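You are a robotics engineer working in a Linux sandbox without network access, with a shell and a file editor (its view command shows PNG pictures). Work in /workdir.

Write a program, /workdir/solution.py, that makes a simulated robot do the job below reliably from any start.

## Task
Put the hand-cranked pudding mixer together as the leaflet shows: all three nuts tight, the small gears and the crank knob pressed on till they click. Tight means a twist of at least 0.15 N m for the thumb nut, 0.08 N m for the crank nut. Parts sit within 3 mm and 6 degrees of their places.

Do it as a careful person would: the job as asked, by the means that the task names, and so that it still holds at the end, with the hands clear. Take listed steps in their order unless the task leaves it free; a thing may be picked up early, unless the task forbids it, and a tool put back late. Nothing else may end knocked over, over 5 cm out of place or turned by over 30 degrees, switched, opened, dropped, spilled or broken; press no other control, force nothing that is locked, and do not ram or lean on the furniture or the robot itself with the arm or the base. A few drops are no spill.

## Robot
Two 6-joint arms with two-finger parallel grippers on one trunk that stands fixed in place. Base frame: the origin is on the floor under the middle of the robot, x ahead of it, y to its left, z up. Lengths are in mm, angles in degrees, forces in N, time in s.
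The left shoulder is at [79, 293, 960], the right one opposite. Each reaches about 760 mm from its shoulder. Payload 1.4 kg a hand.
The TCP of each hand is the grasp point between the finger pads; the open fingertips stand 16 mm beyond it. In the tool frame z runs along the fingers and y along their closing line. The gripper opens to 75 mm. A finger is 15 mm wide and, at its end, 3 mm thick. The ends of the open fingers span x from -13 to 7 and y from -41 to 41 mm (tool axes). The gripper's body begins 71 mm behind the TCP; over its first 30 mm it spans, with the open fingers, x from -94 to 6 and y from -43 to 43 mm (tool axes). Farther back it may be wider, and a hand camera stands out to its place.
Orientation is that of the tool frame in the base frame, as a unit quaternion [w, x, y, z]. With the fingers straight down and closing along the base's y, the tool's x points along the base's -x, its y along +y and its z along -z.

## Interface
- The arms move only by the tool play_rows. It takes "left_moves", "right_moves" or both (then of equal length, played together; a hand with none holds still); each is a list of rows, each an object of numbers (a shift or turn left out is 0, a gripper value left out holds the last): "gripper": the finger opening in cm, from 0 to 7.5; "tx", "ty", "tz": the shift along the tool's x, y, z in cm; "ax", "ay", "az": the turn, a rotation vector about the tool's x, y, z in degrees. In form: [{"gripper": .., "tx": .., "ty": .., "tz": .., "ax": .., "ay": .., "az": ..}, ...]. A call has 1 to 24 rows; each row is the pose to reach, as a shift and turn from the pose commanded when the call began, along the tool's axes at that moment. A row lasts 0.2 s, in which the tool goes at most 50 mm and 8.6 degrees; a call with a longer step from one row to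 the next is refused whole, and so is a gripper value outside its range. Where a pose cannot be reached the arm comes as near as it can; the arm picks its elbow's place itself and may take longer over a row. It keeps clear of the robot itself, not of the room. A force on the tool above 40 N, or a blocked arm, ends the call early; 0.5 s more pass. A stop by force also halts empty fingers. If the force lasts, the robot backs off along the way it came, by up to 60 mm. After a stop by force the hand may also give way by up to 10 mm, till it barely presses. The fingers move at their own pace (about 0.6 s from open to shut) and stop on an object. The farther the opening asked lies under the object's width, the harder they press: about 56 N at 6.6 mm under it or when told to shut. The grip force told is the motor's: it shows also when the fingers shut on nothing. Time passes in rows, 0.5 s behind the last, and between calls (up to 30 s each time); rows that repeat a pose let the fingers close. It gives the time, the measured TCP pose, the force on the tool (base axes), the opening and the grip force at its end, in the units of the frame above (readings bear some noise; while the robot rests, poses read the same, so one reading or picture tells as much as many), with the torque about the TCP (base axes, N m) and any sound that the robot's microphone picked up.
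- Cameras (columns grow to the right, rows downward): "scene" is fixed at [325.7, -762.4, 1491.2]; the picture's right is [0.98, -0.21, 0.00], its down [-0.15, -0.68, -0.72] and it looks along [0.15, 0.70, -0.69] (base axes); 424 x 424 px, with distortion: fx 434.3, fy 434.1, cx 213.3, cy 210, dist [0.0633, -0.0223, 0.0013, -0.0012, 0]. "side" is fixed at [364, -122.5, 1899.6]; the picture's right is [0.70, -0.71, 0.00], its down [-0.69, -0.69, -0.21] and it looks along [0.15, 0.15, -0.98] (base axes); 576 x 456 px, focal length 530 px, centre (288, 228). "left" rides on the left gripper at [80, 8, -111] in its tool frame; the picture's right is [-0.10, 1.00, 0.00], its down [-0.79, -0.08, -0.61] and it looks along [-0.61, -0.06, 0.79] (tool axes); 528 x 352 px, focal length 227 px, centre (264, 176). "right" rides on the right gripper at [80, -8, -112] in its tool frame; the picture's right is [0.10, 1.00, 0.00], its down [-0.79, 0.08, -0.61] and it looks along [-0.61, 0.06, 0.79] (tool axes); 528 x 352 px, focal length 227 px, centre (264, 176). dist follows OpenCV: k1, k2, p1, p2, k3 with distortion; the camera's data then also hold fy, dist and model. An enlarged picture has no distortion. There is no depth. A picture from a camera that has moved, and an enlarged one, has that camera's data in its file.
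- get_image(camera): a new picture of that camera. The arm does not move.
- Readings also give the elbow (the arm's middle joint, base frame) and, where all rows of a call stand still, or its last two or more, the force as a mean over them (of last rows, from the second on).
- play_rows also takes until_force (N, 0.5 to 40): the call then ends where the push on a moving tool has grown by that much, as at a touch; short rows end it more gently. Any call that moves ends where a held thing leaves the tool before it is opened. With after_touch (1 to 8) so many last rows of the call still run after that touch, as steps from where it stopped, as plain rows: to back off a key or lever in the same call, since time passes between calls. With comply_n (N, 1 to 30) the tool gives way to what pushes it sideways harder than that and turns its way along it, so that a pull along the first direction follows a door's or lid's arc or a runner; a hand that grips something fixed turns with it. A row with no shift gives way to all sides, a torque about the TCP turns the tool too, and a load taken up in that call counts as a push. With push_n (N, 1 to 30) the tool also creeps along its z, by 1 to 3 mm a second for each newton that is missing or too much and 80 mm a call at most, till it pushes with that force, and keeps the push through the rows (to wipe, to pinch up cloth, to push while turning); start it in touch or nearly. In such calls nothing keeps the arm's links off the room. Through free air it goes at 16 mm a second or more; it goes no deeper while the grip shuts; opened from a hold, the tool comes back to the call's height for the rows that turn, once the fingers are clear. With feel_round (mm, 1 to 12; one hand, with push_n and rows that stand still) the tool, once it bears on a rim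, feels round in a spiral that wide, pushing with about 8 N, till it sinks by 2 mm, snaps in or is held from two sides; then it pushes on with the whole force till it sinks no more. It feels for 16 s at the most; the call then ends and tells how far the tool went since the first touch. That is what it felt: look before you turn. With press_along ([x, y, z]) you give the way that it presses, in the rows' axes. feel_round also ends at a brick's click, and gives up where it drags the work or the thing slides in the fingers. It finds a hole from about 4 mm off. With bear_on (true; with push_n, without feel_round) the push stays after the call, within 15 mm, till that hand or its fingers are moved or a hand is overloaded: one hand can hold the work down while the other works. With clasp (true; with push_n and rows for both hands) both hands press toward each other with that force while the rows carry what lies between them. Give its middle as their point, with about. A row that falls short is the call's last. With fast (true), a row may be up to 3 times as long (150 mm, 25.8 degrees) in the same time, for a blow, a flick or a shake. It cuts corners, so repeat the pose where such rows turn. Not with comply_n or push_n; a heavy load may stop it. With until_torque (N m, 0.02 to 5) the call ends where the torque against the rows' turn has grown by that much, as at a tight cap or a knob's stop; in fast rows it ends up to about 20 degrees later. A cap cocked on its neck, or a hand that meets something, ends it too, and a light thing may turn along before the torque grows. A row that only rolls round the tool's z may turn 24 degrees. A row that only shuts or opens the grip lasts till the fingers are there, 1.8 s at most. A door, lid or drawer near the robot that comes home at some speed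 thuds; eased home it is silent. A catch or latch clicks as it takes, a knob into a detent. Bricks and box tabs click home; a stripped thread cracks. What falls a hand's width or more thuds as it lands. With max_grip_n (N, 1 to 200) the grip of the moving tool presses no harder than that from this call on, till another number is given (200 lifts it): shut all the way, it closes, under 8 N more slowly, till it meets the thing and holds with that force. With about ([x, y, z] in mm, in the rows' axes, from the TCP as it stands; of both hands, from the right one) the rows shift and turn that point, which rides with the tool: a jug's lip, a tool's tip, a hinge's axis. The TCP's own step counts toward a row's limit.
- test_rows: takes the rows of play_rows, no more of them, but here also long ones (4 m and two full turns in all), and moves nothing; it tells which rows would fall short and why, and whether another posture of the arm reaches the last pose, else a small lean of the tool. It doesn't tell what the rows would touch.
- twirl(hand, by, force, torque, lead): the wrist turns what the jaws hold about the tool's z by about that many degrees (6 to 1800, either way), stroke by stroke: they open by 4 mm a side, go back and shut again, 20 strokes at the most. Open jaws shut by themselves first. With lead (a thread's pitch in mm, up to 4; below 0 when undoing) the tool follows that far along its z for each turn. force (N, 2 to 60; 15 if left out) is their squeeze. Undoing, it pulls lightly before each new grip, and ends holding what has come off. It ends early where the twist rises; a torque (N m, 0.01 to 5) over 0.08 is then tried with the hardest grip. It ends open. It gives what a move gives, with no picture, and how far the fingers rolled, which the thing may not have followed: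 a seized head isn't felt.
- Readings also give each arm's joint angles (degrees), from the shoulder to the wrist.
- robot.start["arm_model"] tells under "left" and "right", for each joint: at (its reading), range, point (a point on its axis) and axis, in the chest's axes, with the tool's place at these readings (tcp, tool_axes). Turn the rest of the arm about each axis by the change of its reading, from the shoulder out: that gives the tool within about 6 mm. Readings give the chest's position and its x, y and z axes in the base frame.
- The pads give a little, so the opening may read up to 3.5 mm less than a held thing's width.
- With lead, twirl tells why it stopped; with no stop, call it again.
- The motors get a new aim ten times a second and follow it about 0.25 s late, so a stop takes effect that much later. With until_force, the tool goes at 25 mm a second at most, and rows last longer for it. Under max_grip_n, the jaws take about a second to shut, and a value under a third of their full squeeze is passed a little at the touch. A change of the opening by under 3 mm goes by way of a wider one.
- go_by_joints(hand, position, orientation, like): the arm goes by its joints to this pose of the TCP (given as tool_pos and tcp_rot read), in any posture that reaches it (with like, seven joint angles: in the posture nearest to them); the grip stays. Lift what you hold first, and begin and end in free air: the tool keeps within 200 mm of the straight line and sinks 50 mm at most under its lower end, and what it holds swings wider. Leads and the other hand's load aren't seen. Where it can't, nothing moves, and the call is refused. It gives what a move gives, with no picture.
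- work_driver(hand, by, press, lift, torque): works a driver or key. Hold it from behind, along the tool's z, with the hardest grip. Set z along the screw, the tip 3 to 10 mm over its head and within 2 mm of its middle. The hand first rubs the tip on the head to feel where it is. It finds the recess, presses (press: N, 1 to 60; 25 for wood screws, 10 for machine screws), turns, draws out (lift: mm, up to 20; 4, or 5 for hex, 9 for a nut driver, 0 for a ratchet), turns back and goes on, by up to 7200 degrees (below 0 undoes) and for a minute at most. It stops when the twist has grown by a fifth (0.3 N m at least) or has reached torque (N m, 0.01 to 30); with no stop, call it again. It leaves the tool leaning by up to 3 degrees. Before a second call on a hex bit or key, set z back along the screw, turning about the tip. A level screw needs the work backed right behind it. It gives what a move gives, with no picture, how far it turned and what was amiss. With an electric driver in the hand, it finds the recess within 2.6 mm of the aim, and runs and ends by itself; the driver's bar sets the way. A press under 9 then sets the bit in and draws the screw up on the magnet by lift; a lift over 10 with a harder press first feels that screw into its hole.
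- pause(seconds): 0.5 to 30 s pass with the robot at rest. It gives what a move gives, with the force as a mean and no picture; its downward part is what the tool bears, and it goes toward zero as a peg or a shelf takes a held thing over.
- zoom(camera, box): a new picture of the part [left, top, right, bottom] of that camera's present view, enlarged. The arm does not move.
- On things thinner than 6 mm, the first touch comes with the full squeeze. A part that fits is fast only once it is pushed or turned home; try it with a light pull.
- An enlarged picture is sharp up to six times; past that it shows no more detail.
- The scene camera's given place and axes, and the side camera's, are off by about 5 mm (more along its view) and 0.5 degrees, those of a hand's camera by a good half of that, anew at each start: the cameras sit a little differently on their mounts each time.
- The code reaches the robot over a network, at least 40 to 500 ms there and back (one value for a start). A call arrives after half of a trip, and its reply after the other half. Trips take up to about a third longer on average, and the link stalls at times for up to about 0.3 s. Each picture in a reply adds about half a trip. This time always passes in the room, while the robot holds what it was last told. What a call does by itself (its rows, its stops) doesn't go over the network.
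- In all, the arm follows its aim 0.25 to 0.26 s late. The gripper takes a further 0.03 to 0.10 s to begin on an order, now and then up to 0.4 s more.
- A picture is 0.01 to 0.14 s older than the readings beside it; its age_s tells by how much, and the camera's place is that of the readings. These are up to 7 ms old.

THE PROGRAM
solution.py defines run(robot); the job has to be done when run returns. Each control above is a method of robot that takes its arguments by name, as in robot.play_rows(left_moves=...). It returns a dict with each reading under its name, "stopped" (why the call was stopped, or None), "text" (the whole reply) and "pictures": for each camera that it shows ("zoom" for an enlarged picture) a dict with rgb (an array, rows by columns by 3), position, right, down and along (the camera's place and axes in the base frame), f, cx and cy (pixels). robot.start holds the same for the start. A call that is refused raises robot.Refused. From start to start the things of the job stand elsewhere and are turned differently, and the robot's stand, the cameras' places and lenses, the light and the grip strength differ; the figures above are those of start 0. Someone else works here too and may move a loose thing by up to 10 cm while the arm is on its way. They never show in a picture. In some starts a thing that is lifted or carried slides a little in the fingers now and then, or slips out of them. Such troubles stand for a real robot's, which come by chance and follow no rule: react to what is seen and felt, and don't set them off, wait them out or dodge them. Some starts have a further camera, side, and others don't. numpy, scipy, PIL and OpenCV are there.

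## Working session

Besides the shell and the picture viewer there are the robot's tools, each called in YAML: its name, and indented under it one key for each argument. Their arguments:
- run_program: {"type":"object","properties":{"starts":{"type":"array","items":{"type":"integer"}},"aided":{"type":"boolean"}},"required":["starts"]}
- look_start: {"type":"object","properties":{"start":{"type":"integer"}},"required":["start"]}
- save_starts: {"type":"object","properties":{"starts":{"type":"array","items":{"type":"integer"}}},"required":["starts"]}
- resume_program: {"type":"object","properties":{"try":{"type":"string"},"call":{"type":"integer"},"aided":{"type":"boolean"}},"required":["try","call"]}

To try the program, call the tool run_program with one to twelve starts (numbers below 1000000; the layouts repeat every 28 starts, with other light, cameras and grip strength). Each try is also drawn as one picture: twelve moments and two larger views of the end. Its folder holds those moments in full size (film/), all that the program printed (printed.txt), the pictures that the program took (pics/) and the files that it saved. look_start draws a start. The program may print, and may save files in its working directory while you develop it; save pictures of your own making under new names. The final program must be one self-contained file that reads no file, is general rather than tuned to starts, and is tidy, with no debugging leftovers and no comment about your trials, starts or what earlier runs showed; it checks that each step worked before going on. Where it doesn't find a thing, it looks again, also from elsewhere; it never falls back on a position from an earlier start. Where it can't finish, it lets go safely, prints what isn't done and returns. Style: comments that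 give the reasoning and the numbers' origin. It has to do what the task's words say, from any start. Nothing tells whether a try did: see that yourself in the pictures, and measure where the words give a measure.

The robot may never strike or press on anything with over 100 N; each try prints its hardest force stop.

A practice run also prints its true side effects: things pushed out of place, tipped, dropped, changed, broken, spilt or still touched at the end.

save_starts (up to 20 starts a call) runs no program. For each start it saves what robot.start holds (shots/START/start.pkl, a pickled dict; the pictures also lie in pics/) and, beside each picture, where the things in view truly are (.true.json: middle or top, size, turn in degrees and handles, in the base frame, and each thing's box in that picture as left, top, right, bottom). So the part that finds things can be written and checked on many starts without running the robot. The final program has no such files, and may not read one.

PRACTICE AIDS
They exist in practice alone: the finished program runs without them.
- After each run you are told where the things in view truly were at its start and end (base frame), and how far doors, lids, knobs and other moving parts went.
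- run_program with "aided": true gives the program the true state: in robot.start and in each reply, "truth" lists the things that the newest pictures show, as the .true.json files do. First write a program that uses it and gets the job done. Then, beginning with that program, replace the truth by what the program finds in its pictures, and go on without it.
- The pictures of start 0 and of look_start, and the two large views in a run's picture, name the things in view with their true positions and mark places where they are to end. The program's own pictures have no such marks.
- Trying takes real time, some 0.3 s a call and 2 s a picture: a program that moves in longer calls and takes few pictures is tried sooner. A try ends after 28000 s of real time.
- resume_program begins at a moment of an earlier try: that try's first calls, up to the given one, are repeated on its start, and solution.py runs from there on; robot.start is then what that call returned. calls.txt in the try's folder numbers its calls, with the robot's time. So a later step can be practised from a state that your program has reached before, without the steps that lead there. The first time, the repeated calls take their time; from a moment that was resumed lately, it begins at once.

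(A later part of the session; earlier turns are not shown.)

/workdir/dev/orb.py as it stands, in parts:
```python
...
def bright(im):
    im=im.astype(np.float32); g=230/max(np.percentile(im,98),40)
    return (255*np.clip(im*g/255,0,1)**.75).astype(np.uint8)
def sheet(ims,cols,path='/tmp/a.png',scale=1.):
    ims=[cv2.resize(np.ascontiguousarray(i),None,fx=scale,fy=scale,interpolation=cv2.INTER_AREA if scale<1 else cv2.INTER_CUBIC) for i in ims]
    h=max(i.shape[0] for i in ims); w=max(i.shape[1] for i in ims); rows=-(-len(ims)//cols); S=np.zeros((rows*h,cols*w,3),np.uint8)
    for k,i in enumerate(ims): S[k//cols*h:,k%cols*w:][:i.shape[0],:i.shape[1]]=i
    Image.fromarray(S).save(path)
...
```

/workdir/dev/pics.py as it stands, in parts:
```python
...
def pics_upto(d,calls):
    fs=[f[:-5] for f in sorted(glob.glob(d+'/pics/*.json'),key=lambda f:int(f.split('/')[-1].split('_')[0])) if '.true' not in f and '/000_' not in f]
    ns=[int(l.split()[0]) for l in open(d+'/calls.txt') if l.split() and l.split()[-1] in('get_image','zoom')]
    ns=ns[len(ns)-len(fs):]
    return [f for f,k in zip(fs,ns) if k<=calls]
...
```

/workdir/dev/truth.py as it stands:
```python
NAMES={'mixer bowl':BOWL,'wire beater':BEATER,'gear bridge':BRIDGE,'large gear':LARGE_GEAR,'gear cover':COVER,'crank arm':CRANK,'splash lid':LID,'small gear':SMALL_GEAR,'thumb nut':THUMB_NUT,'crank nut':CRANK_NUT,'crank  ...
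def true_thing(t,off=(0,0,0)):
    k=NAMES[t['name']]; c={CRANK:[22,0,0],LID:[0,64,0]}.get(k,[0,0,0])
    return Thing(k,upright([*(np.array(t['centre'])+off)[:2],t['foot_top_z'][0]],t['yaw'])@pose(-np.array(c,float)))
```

```bash
cd /workdir; grep -h "^TROUBLE" runs/03[5-9]_start*/debug.txt runs/04[0-3]_start*/debug.txt | sed 's/stopped in row [0-9]*//; s/\[.*\]//' | cut -c1-110 | sort | uniq -c | sort -rn; ls -d runs/03[5-9]_* runs/04[0-3]_* | wc -l; cat src/20_shape.py
```

```text
     18 TROUBLE the right arm can't reach 
     14 TROUBLE there is no place within reach for the bowl
     14 TROUBLE the bowl is not where it was
      7 TROUBLE the crank arm has slipped in the fingers
      6 TROUBLE the bowl is not to be found
      4 TROUBLE the right arm was stopped on its way:  (right hand): the held thing left the tool; the commanded pose 
      4 TROUBLE the crank nut is not where it was
      4 TROUBLE the crank arm is not where it was
      4 TROUBLE no hand can turn the thumb nut
      3 TROUBLE the small gear is not where it was
      3 TROUBLE the fingers did not get hold of the crank arm
      3 TROUBLE the crank knob is not where it was
      2 TROUBLE the left arm was stopped on its way:  (left hand): the held thing left the tool; the commanded pose is
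      2 TROUBLE the left arm was stopped on its way:  (left hand): the force on the tool passed its limit at 56 N (the
      2 TROUBLE the left arm was stopped on its way:  (left hand): the force on the tool passed its limit at 49 N (the
      2 TROUBLE the large gear is not where it was
      2 TROUBLE the crank arm does not go on
      2 TROUBLE the cover is not where it was
      1 TROUBLE there is no place to put the crank arm
      1 TROUBLE the thumb nut is not where it was
      1 TROUBLE the thumb nut is just out of reach in this grip
      1 TROUBLE the splash lid is not where it was
      1 TROUBLE the splash lid is just out of reach in this grip
      1 TROUBLE the right arm was stopped: a row fell short
      1 TROUBLE the left arm was stopped on its way:  (left hand): the force on the tool passed its limit at 55 N (the
      1 TROUBLE the left arm was stopped on its way:  (left hand): the force on the tool passed its limit at 54 N (the
      1 TROUBLE the left arm was stopped on its way:  (left hand): the force on the tool passed its limit at 42 N (the
      1 TROUBLE the large gear is just out of reach in this grip
      1 TROUBLE the crank arm did not stay where it was put down
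      1 TROUBLE the crank arm can't be made out in the fingers
      1 TROUBLE the bridge does not go on
      1 TROUBLE the beater is just out of reach in this grip
      1 TROUBLE the beater did not stay where it was put down
      1 TROUBLE no hand can take the small gear
      1 TROUBLE no hand can take the crank nut
      1 TROUBLE no hand can take the bridge
      1 TROUBLE no hand can take the beater
55
# ======================================================================================
# Shapes: the edges that a thing shows, and the convex solids with which it hides edges
# ======================================================================================

def ring(radius, count=24, at=(0, 0), start=0.0):
    angles = np.radians(start) + np.arange(count) * 2 * math.pi / count
    return np.c_[np.cos(angles), np.sin(angles)] * radius + at


def cog(count, *corners):
    """Outline with `count` teeth, each made of corners (radius, degrees from the tooth's middle)."""
    return np.array([radius * heading(k * 360 / count + angle)[:2] for k in range(count) for radius, angle in corners])


def box(x0, x1, y0, y1):
    return np.array([[x0, y0], [x1, y0], [x1, y1], [x0, y1]], float)


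def at_height(outline, z):
    return np.c_[outline, np.full(len(outline), z)]


class Shape:
    """Origin: the middle of the foot; z up. `pitch` is the spacing of the edge samples."""

    SKIN = 0.25     # solids are shrunk by this, so that they don't hide their own edges

    def __init__(self, pitch=1.0):
        self.pitch = pitch
        self.points, self.tangents, self.weights = np.zeros((0, 3)), np.zeros((0, 3)), np.zeros(0)
        self.rods = []          # round bodies: their outline depends on the view
        self.shoulders = []     # rounded top edges: likewise
        self.solids = []        # the planes of each
        self.balls = np.zeros((0, 4))       # the middle and the radius of a ball round each
        self.hulls = []         # the corners of each convex piece that the hand must keep clear of
        self.corners = np.zeros((0, 3))
        self.decks = []         # the corners of each level face that is wide enough for a part to lie on

    def _add(self, points, tangents, weight):
        self.points = np.r_[self.points, points]
        self.tangents = np.r_[self.tangents, np.broadcast_to(unit(tangents), points.shape)]
        self.weights = np.r_[self.weights, np.full(len(points), weight)]

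    def _steps(self, length, least=1, pitch=None):
        count = max(least, round(length / (pitch or self.pitch)))
        return (np.arange(count)[:, None] + 0.5) / count

    def line(self, a, b, weight=1.0):
        a, b = np.array(a, float), np.array(b, float)
        self._add(a + self._steps(norm(b - a)) * (b - a), b - a, weight)

    def loop(self, outline, z, weight=1.0):
        corners = at_height(outline, z)
        for a, b in zip(corners, np.roll(corners, -1, 0)):
            self.line(a, b, weight)

    def circle(self, radius, z, at=(0, 0), weight=1.0, arc=(0, 360)):
        span = math.radians(arc[1] - arc[0])
        angles = math.radians(arc[0]) + span * self._steps(span * radius, 16)[:, 0]
        c, s = np.cos(angles), np.sin(angles)
        self._add(at_height(np.c_[c, s] * radius + at, z), np.c_[-s, c, 0 * c], weight)

    def solid(self, corners):
        planes = np.unique(ConvexHull(corners).equations.round(5), axis=0)
        planes[:, 3] += self.SKIN
        middle = (corners.min(0) + corners.max(0)) / 2
        self.solids.append(planes)
        self.balls = np.r_[self.balls, [[*middle, lengths(corners - middle).max()]]]
        self.bulk(corners)

    def bulk(self, corners):
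        """A convex piece that is in the hand's way, but hides nothing."""
        self.hulls.append(corners)
        self.corners = np.r_[self.corners, corners]

    def prism(self, outline, z0, z1, top=1.0, foot=0.5, side=0.5, filled=True):
        """An outline drawn upward; the numbers weigh its edges (0 leaves them out)."""
        for z, weight in ((z1, top), (z0, foot)):
            if weight:
                self.loop(outline, z, weight)
        for corner in outline if side else ():
            self.line([*corner, z0], [*corner, z1], side)
        if filled:
            self.solid(np.r_[at_height(outline, z0), at_height(outline, z1)])
            self.decks += [at_height(outline, z1)] * bool(np.ptp(outline, axis=0).min() > 45)

    def cone(self, r0, z0, r1, z1, at=(0, 0), top=1.0, foot=0.5, side=1.0, filled=True):
        for radius, z, weight in ((r1, z1, top), (r0, z0, foot)):
            if weight:
                self.circle(radius, z, at, weight)
        if side:
            self.rod([*at, z0], r0, [*at, z1], r1, side)
        if filled:
            count = 32 if r0 > 10 else 16
            self.solid(np.r_[at_height(ring(r0, count, at), z0), at_height(ring(r1, count, at), z1)])

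    def rod(self, a, ra, b, rb, weight=1.0):
        self.rods.append((np.array(a, float), ra, np.array(b, float), rb, weight))

    def shoulder(self, radius, z, rounding, at=(0, 0)):
        """The rounded edge of an upright round body with its top at z."""
        self.shoulders.append((np.array([*at, z - rounding]), radius - rounding, rounding))
        self.cone(radius, z - rounding, radius - 0.6 * rounding, z, at, top=0, foot=0, side=0)

    def edges(self, eye):
        """Points, tangents and weights of all edges as seen from `eye` (own frame)."""
        points, tangents, weights = [self.points], [self.tangents], [self.weights]
        for a, ra, b, rb, weight in self.rods:
            length = norm(b - a)
            axis = (b - a) / length
            along = (eye - a) @ axis
            toward = eye - a - along * axis
            cosine = (ra + (rb - ra) * along / length) / (norm(toward) + 1e-9)
            if abs(cosine) > 0.95:      # seen end-on, it has no straight outline
                continue
            toward = unit(toward)
            steps = self._steps(length, 3)
            for sine in np.array([1, -1]) * math.sqrt(1 - cosine ** 2):
                out = cosine * toward + sine * np.cross(axis, toward)
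                p, q = a + ra * out, b + rb * out
                points.append(p + steps * (q - p))
                tangents.append(np.tile(unit(q - p), (len(steps), 1)))
                weights.append(np.full(len(steps), weight))
        for middle, radius, rounding in self.shoulders:
            sight = unit(middle - eye)
            angles = math.atan2(sight[1], sight[0]) + (self._steps(3 * (radius + rounding), 8) - 0.5) * math.pi
            out = np.c_[np.cos(angles), np.sin(angles), 0 * angles]
            normals = unit(abs(sight[2]) * out + (out @ sight)[:, None] * UP)      # at right angles to the sight
            points.append(middle + radius * out + rounding * normals)
            tangents.append(np.cross(normals, sight))
            weights.append(np.ones(len(out)))
        return np.concatenate(points), unit(np.concatenate(tangents)), np.concatenate(weights)

    def hides(self, eye, points, grow=0.0):
        """Which of the points lie behind or in the solids, seen from `eye` (own frame)."""
        hidden = np.zeros(len(points), bool)
        rays, middles = points - eye, self.balls[:, :3] - eye
        along = middles @ unit(rays).T
        nearest = np.clip(along, 0, lengths(rays))
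        grazes = nearest * (2 * along - nearest) > (lengths(middles) ** 2 - (self.balls[:, 3] + 2 * grow) ** 2)[:, None]
        for k in np.flatnonzero(grazes.any(1)):
            planes, near = self.solids[k], np.flatnonzero(grazes[k] & ~hidden)
            rate = planes[:, :3] @ rays[near].T + 1e-9
            cross = (grow - planes[:, 3] - planes[:, :3] @ eye)[:, None] / rate
            hidden[near] = np.where(rate < 0, cross, 0).max(0) < np.where(rate > 0, cross, 1).min(0)
        return hidden


class Group:
    """Several (shape, pose) members that act as one shape."""

    pitch, decks = 1.5, ()

    def __init__(self, members):
        self.members = members
        self.hulls = [apply(T, corners) for shape, T in members for corners in shape.hulls]
        self.corners = np.concatenate(self.hulls)

    def edges(self, eye):
        parts = []
        for shape, T in self.members:
            points, tangents, weights = shape.edges(apply(inv(T), eye))
            parts.append((apply(T, points), tangents @ T[:3, :3].T, weights))
        return tuple(map(np.concatenate, zip(*parts)))

    def hides(self, eye, points, grow=0.0):
        return np.any([shape.hides(apply(inv(T), eye), apply(inv(T), points), grow) for shape, T in self.members], 0)
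```

```bash
cd /workdir; for s in 23 25 26 27; do echo "== $s"; awk '{c=substr($4,1,1); if($4=="pause")c="W"; printf "%s%s", ($1%20==0?" "$1":":""), c} END{print ""}' runs/044_start$s/calls.txt | fold -w 230; done
```

```text
== 23
ppggpgzWpgzWpgzWpgz 20:WpgzWpgzWppgzWpgzWpg 40:zWpgzWpgzWpgzWppzzpz 60:zpzzpzzpzzpzzpzzpzzp 80:zzpzzpzzpzzppzzpzzpz 100:zpzzpzzpzzpzzpzzppzz 120:pzzpzzpzzpzzpzzpzzpz 140:zpzzpzzpzzpzzppzzpzz 160:pzzpzzpzzpzzpzzpzzpp 180:ppzppzpppz
pppppppzpp 200:ppzppzppzppppppzppgp 220:ppppppppzpppzppzppzp 240:ppgzppppgzppgzppgzpg 260:zpgzppgzppzppzpppzpp 280:pgzppppgzppgzppgzpgz 300:pgzppgzppppzppzppzpp 320:pgzpppgzppgzppgzpgzp 340:gzppgzpppzppzpppzppp 360:gzppgzppgzpgzpp
gzppg 380:zpppppppgzppppppgzpp 400:ppppgzppppppgzpppppp 420:gzppppppgzppppppgzpp 440:ppppgzppppppgzpppppp 460:gzppppgzppppgzpppppp 480:zppzpppzppppgzppgzpp 500:gzpgzppgzppgzppppppp 520:gzppppppgzppppppgzpp 540:ppppgzppppppgzpppppp
 560:gzppppppgzppppppgzpp 580:ppppgzppppppgzppppgz 600:ppppgzppppgzppppzppz 620:ppzpppgzppgzppgzpgzp 640:ppgzppgzpgzpppgzppgz 660:pgzppgzppzppzppzpppp 680:ppzppppzppzppzppppgz 700:ppgzppgzpgzppgzpppzp 720:pzppzpppgzppgzppgzpg 740:
zpgzpgzpgzpgzppgzppz 760:ppzppzpppgzppppgzppg 780:zppgzpgzppgzpppzzppp 800:zppzppzppppgzppppgzp 820:pgzpppgzpgzpgzppgzpp 840:pzppzpppzpppgzppgzpp 860:gzpgzppgzppgzppppppp 880:gzppppppgzppppppgzpp 900:ppppgzppppppgzpppppp 920:gzppp
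pppgzppppppgzpp 940:ppppgzppppppgzppppgz 960:ppppgzppppgzppzzppzp 980:pzpppzpppgzppgzppgzp 1000:pgzppgzpzzppgppppppz 1020:zppgppppppzzppgppppp 1040:pzzppgppppppzzppgppp 1060:pppzzppgppppppzzppgp 1080:pppppzzppgpppppWpppz 1100:pzzp
pzppzppzpppgzppp 1120:pgzppgzppgzpgzpppgzp 1140:pzppzppzppppgzppppgz 1160:ppgzppgzpgzpppgzpzzp 1180:pgppppppzzp
== 25
ppggpgzWpgzWpgzWpgz 20:WpgzWpgzWppgzWpgzWpg 40:zWpgzWpgzWpgzWppzzpz 60:zpzzpzzpzzpzzpzzpzzp 80:pzzpzzpzzpzzpzzpzzpz 100:zpzzpzzpzzpzzpzzpppz 120:ppzppzppppppzpppzppz 140:ppzpppppppzpppzppzpp 160:zppppppzpppgpppppppp 180:ppzpppzppz
ppzpppgzpp 200:ppgzppgzppgzpgzpgzpp 220:gzppzppzppzpppgzpppp 240:gzppgzppgzpgzpgzppgz 260:ppppzppzppzpppgzpppg 280:zppgzppgzpgzpgzppgzp 300:ppzppzppzpppgzppgzpp 320:gzpgzppgzppgzppppppp 340:gzppppppgzppppppgzpp 360:ppppgzppppppgzp
ppppp 380:gzppppppgzppppppgzpp 400:ppppgzppppppgzppppgz 420:ppppgzpppzppzppzpppg 440:zppgzppgzpgzpppgzppg 460:zpgzppgzppppgzpppppp 480:pgzppppppgzppppppgzp 500:pppppgzppppppgzppppp 520:pgzppppppgzppppppgzp 540:pppppgzppppppgzppppg
 560:zppppgzpppzppzppzppp 580:pgzppgzppgzpgzppgzpp 600:pzppzppzpppgzppgzppg 620:zpgzppgzpppzppzpppzp 640:ppgzppgzppgzpgzpgzpg 660:zpgzpgzpgzpgzppgzppz 680:ppzppzpppgzppppgzppg 700:zppgzpgzpppgzppgzpgz 720:ppgzpppzzpppzppzpppz 740:
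pppppppzppppzppzpppz 760:ppppgzWpzpppppppzpzp 780:zzppzppzpppzppppppzp 800:pzppzppzpppgzppppgzp 820:pgzpppgzpgzpgzppgzpp 840:zppzppzpppgzppgzppgz 860:pgzppgzppgzpppppppgz 880:ppppppgzppppppgzpppp 900:ppgzppppppgzppppppgz 920:ppppp
pgzppppppgzpppp 940:ppgzppppppgzppppgzpp 960:ppgzppzzppppzppzpppz 980:pppgzppgzppgzpgzppgz 1000:ppzzppgppppppzzppzpp 1020:zppzpppgzppppgzppgzp 1040:pgzpgzpppgzppzppzppp 1060:pzpppppgzppppgzppgzp 1080:pgzpgzpppgzpzzp
== 26
ppggpgzWpgzWpgzWpgz 20:WpgzWpgzWppgzWpgzWpg 40:zWpgzWpgzWpgzWppzzpz 60:zpzzpzzpzzpzzpzzpzzp 80:zzpzzpzzpzzppzzpzzpz 100:zpzzpzzpzzpzzpzzpppz 120:ppzppzppppppzppzppzp 140:pppzppppppzWpppzpzzp 160:zzpzzpzpzppzppzppzpp 180:ppppzpppgp
pppppppzpp 200:zppzpppzpppgzppppgzp 220:pgzppgzpgzpgzppgzppp 240:zppzpppzpppgzppppgzp 260:pgzppgzpgzpgzppgzppp 280:zppzppWpzpppppppzpzp 300:pzppzpppzpppgzpppgzp 320:pgzppgzpgzpgzpgzppgz 340:pppzppzppzpppgzppgzp 360:pgzpgzppgzppgzp
ppppp 380:pgzppppppgzppppppgzp 400:pppppgzppppppgzppppp 420:pgzppppppgzppppppgzp 440:pppppgzppppppgzppppg 460:zppppgzpppppzppzpppp 480:zpppgzppgzppgzpgzppg 500:zppgzpppppppgzpppppp 520:gzppppppgzppppppgzpp 540:ppppgzppppppgzpppppp
 560:gzppppppgzppppppgzpp 580:ppppgzppppgzppppgzpp 600:ppgzpppzppzppzpppgzp 620:pgzppgzppgzppgzppppz 640:ppzppzpppgzppgzppgzp 660:gzppgzppzppzpppzpppg 680:zppgzppgzpgzpgzpgzpg 700:zpgzppgzppzppzppzppp 720:gzppppgzppgzppgzpgzp 740:
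ppgzppgzpgzpppgzppgz 760:pgzpgzppgzpppzzpppzp 780:pzppzpppgzppppgzppgz 800:pppgzpgzpgzppgzpppzp 820:pzpppzppppgzppgzppgz 840:pgzppgzpppgzpppppppg 860:zppppppgzppppppgzppp 880:pppgzppppppgzppppppg 900:zppppppgzppppppgzppp 920:pppgz
ppppppgzppppgzp 940:pppgzppzzppzppzpppzp 960:ppgzppgzppgzpgzpppgz 980:ppgzppgzppgzppzzpppz 1000:ppzppzppppgzppppgzpp 1020:gzppgzpgzpppgzpppzpp 1040:zppzppppppzppzppzppp 1060:pzpppgzppppgzppgzppg 1080:zpgzpppgzpzzp
== 27
ppggpgzWpgzWpgzWpgz 20:WpgzWpgzWppgzWpgzWpg 40:zWpgzWpgzWpgzWppzzpz 60:zpzzpzzpzzpzzpzzpzzp 80:zzpzzpzzpzzppzzpzzpz 100:zpzzpzzpzzpzzpzzpppz 120:ppzppzppppppzpppzppz 140:ppzppppppzWpppzpzzpz 160:zpzzpzpzpppzppzppzpp 180:pppppzpppg
ppppppppzp 200:pzppzppzpppgzppppgzp 220:pgzppgzpgzpgzppgzppp 240:zppzppzpppgzppppgzpp 260:gzppgzpgzpgzppgzpppz 280:ppzppzpppgzpppgzppgz 300:ppgzpgzpgzppgzpppzpp 320:zppzpppgzppgzppgzpgz 340:pppgzppgzpgzpppgzppg 360:zpgzppgzpppgzpp
ppppp 380:gzppppppgzppppppgzpp 400:ppppgzppppppgzpppppp 420:gzppppppgzppppppgzpp 440:ppppgzppppppgzppppgz 460:ppppgzppppzppzppzppp 480:pppzppppzppzpppzpppp 500:gzppgzppgzpgzpppgzpp 520:gzpgzppgzppgzppppppp 540:gzppppppgzppppppgzpp
 560:ppppgzppppppgzpppppp 580:gzppppppgzppppppgzpp 600:ppppgzppppppgzppppgz 620:ppppgzpppzppzppzpppg 640:zppgzppgzpgzppgzpppz 660:ppzppzpppgzppgzppgzp 680:gzppgzppzppzppzpppgz 700:ppgzppgzpgzpgzpgzpgz 720:pgzppgzpppzppzppzppp 740:
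gzppppgzppgzppgzpgzp 760:pgzpppzzpppzppzppzpp 780:pgzppppgzppgzpppgzpg 800:zpgzppgzpppzppzppzpp 820:ppgzppgzppgzpgzppgzp 840:pgzpppppppgzppppppgz 860:ppppppgzppppppgzpppp 880:ppgzppppppgzppppppgz 900:ppppppgzppppppgzpppp 920:ppgzp
pppgzppppgzppzz 940:ppzppzppzpppgzppgzpp 960:gzppgzppgzpzzppzppzp 980:ppzpppgzppppgzppgzpp 1000:gzpgzpppgzppzppzpppp 1020:zppppppzppzppzppzppp 1040:pgzppppgzppgzppgzpgz 1060:pppgzpzzp
```

```bash
cd /workdir; cat > /tmp/v1.py <<'E'
exec(open('/workdir/dev/pics.py').read())
ims=[]
for s,cs in ((26,(144,151,160,167)),(27,(143,150,159,166)),(26,(282,285,289,297)),(25,(759,765,766,769))):
  d=f'/workdir/runs/044_start{s}'
  for c in cs:
    f=pics_upto(d,c)[-1]
    im=np.array(Image.open(f+'.png').convert('RGB')); print(c,f, im.shape)
    ims.append(cv2.resize(bright(im),(450,int(450*im.shape[0]/im.shape[1]))))
sheet(ims,4)
ims=[]
d=f'/workdir/runs/044_start23'
for c in (1008,1009,1012,1020,1023,1031,1034,1042,1045,1053,1056,1064,1067,1075,1078,1086,1089,1099,1102,1177,1181,1189):
    f=pics_upto(d,c+1)[-1]
    im=np.array(Image.open(f+'.png').convert('RGB')); print(c,f, im.shape)
    ims.append(cv2.resize(bright(im),(360,int(360*im.shape[0]/im.shape[1]))))
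sheet(ims,5,'/tmp/b.png')
E
OMP_NUM_THREADS=1 timeout 200 python3 /tmp/v1.py >/dev/null
```

```text
(no output)
```

View /tmp/a.png

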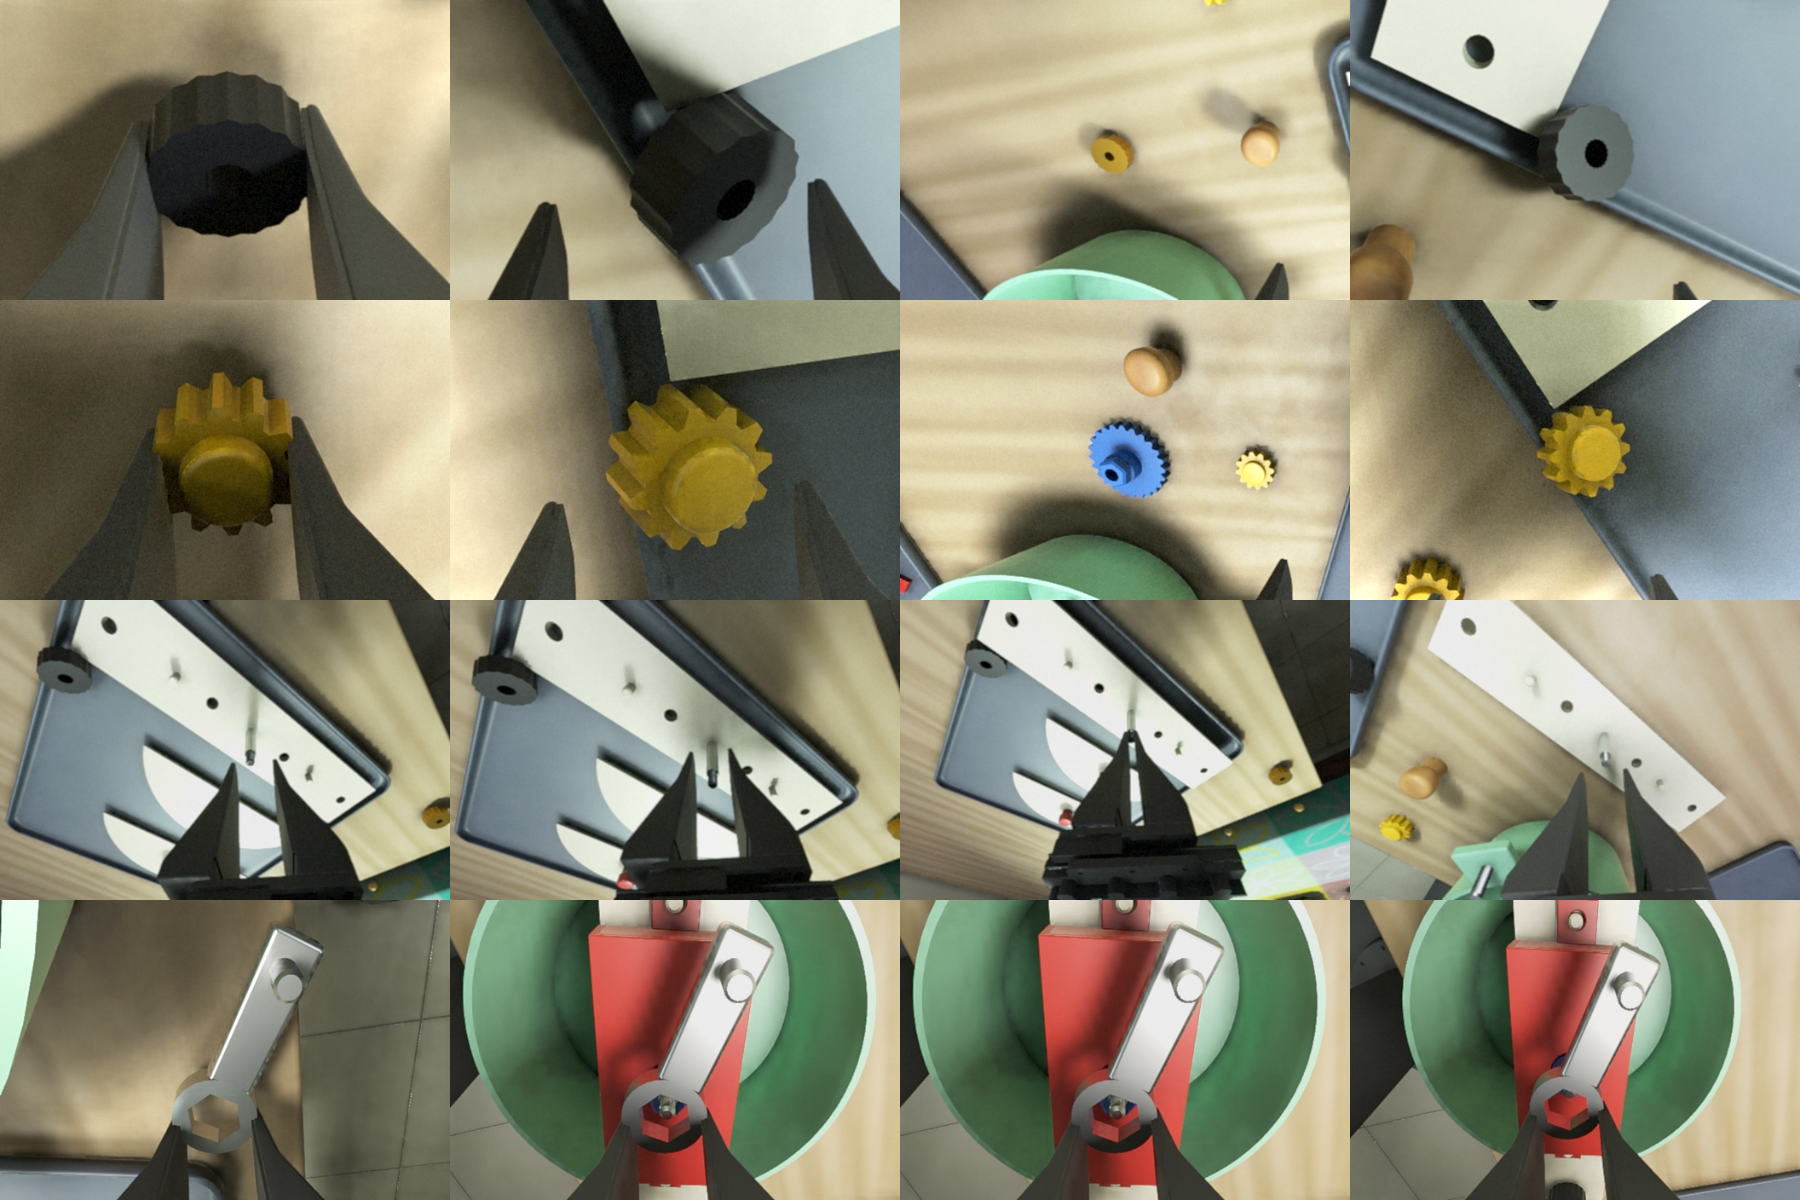

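View /tmp/b.png

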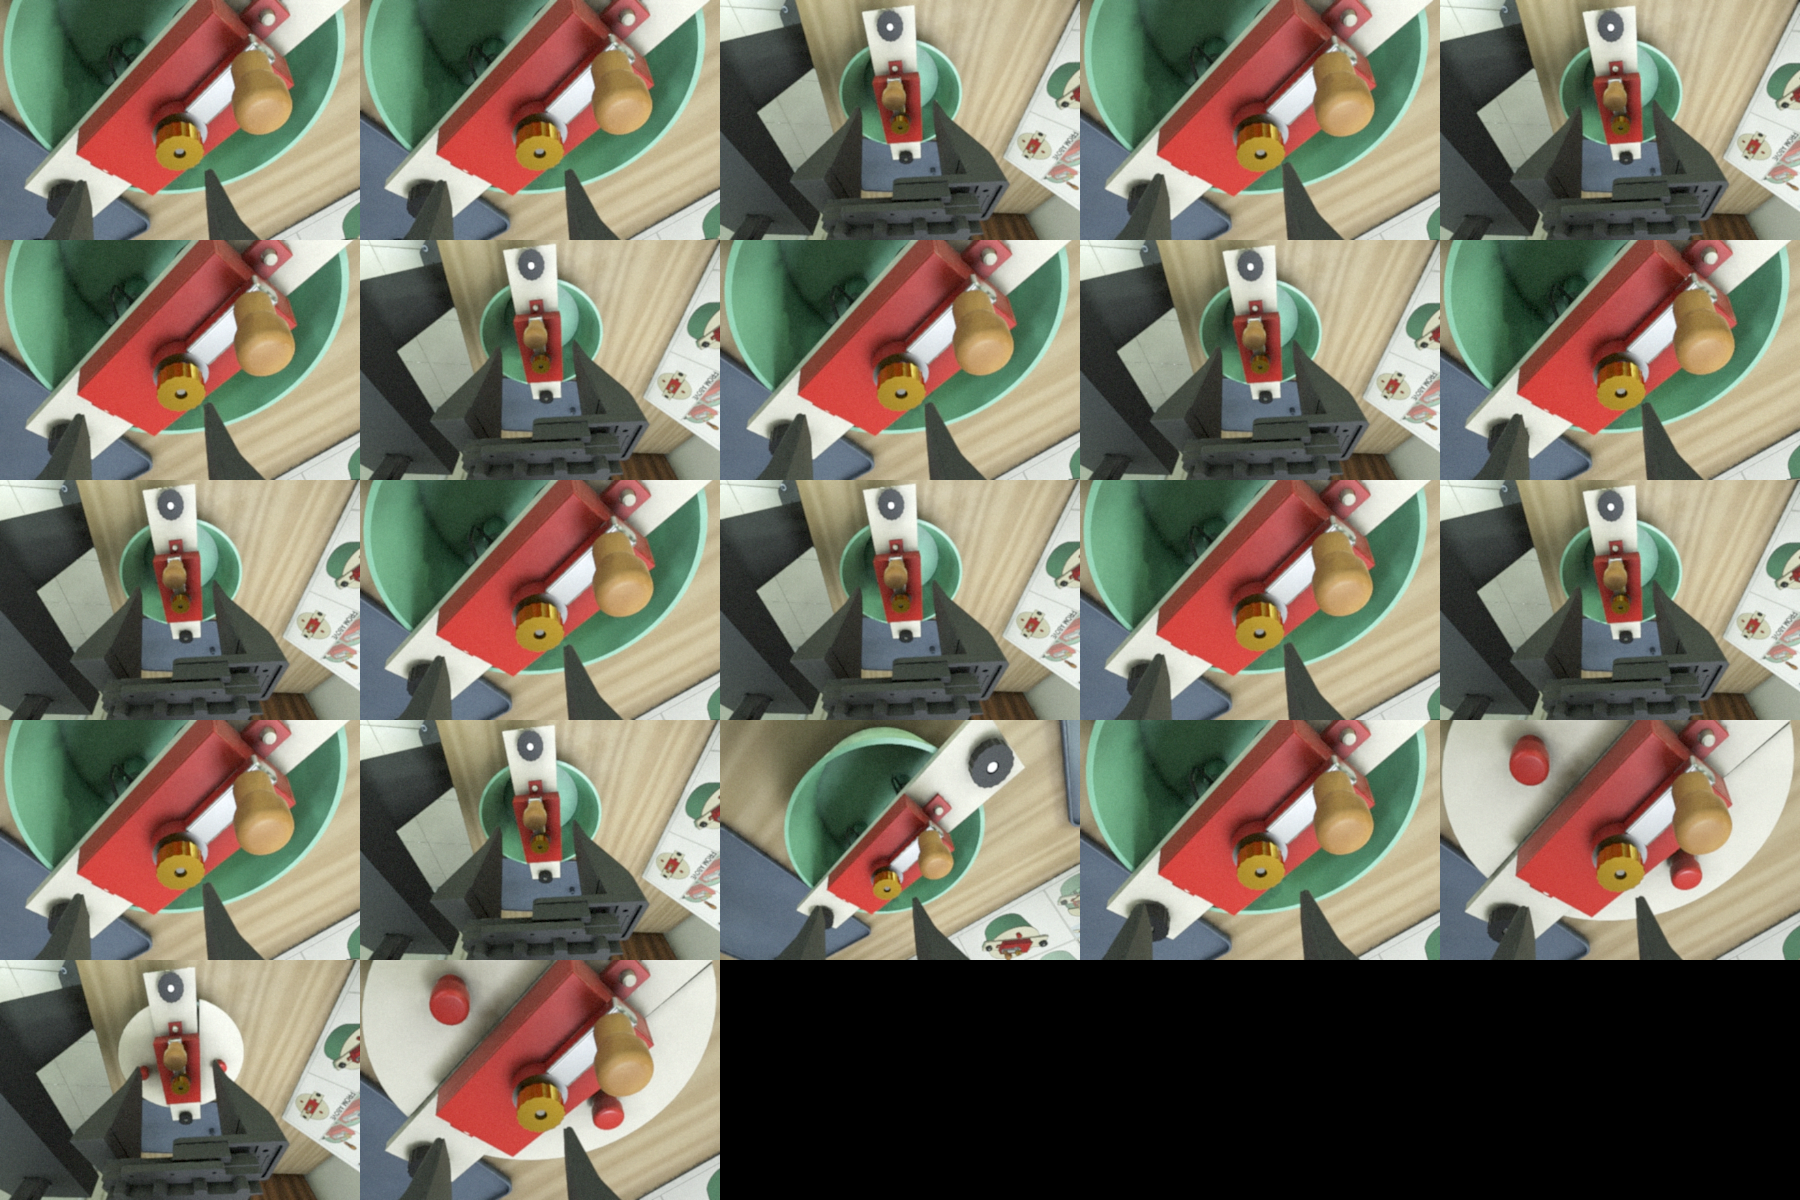

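save_starts:
  starts: [20,21,22,23,24,25,26,27]

```text
shots/20: start.pkl, pics/000_scene.true.json, pics/000_right.true.json, pics/000_left.true.json, pics/000_side.true.json
shots/21: start.pkl, pics/000_scene.true.json, pics/000_right.true.json, pics/000_left.true.json, pics/000_side.true.json
shots/22: start.pkl, pics/000_scene.true.json, pics/000_right.true.json, pics/000_left.true.json, pics/000_side.true.json
shots/23: start.pkl, pics/000_scene.true.json, pics/000_right.true.json, pics/000_left.true.json, pics/000_side.true.json
shots/24: start.pkl, pics/000_scene.true.json, pics/000_right.true.json, pics/000_left.true.json, pics/000_side.true.json
shots/25: start.pkl, pics/000_scene.true.json, pics/000_right.true.json, pics/000_left.true.json, pics/000_side.true.json
shots/26: start.pkl, pics/000_scene.true.json, pics/000_right.true.json, pics/000_left.true.json, pics/000_side.true.json
shots/27: start.pkl, pics/000_scene.true.json, pics/000_right.true.json, pics/000_left.true.json, pics/000_side.true.json
```

```bash
cd /workdir; cat runs/044_start26/pics/$(ls runs/044_start26/pics | grep zoom.json | head -1); echo; ls runs/044_start26/pics | sort -n | head -20; cat src/40_kin.py | head -50
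```

```text
{"position": [413.2, 155.1, 1014.3], "right": [0.4669, 0.8841, 0.0174], "down": [0.5314, -0.2962, 0.7937], "along": [0.7068, -0.3614, -0.6081], "f": 478.1, "cx": 180.9, "cy": 358.0, "age_s": 0.053}
000_left.json
000_left.png
000_right.json
000_right.png
000_scene.json
000_scene.png
000_side.json
000_side.png
004_scene.json
004_scene.png
005_side.json
005_side.png
007_left.json
007_left.png
008_zoom.json
008_zoom.png
012_left.json
012_left.png
013_zoom.json
013_zoom.png
# ======================================================================================
# The arm's geometry
# ======================================================================================

DOWN = np.diag([-1.0, 1.0, -1.0])


def facing(yaw, tilt=0.0):
    """Tool axes: fingers down, camera behind them as seen along `yaw`, tipped forward by `tilt`."""
    return rot([0, 0, yaw]) @ rot([0, -tilt, 0]) @ DOWN


class Linkage:
    """Kinematics of one arm. Joints: base yaw, three pitches, wrist yaw and roll, with the
    signs of the right arm; the lengths are those of robot.start["arm_model"]."""

    UPPER, FORE, BEND = 264.0, math.hypot(245, 60), math.degrees(math.atan2(60, 245))
    HUB, WRIST, HAND, ASIDE = 20.0, 74.0, 166.3, 44.0
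    # The joints' ranges; the elbow is kept from quite straight, where it could not be steered.
    LOW, HIGH = np.array([-148, -88, 19, -88, 2, -118.0]), np.array([148, 118, 175, 88, 178, 118.0])
    # The kg of each link that each joint bears: guesses, since the calibration scales the sag.
    BORNE = np.triu(np.tile([1.4, 1.0, 0.45, 0.4, 0.7], (6, 1)), -1)

    def __init__(self, base):
        self.base = np.array(base, float)

    def chain(self, q):
        """The tool's pose, and a point on each joint's axis with that axis."""
        out, side = heading(q[0]), heading(q[0] + 90)

        def pitched(angle):
            return math.sin(math.radians(angle)) * out + math.cos(math.radians(angle)) * UP

        shoulder = self.base + self.HUB * out
        elbow = shoulder + self.UPPER * pitched(q[1])
        wrist = elbow + self.FORE * pitched(q[1] + q[2] - self.BEND)
        neck, across = pitched(q[1:4].sum()), pitched(q[1:4].sum() + 90)
        z = math.sin(math.radians(q[4])) * neck - math.cos(math.radians(q[4])) * side
        x = math.cos(math.radians(q[5])) * across + math.sin(math.radians(q[5])) * np.cross(z, across)
        knuckle = wrist + self.WRIST * neck
        T = pose(knuckle + self.HAND * z + self.ASIDE * x, np.c_[x, np.cross(z, x), z])
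        return T, np.array([self.base, shoulder, elbow, wrist, knuckle, knuckle]), \
            np.array([UP, side, side, side, -across, z])

    def spare(self, q):
        """How many degrees the joint that is nearest to a stop is from it. The last degrees of the
        elbow add next to no reach, so there 1.5 mm of reach count as one."""
        reach = (self.UPPER + self.FORE) * (1 - math.cos(math.radians(q[2] - self.BEND) / 2))
        return float(min((q - self.LOW).min(), (self.HIGH - q).min(), reach / 1.5))
```

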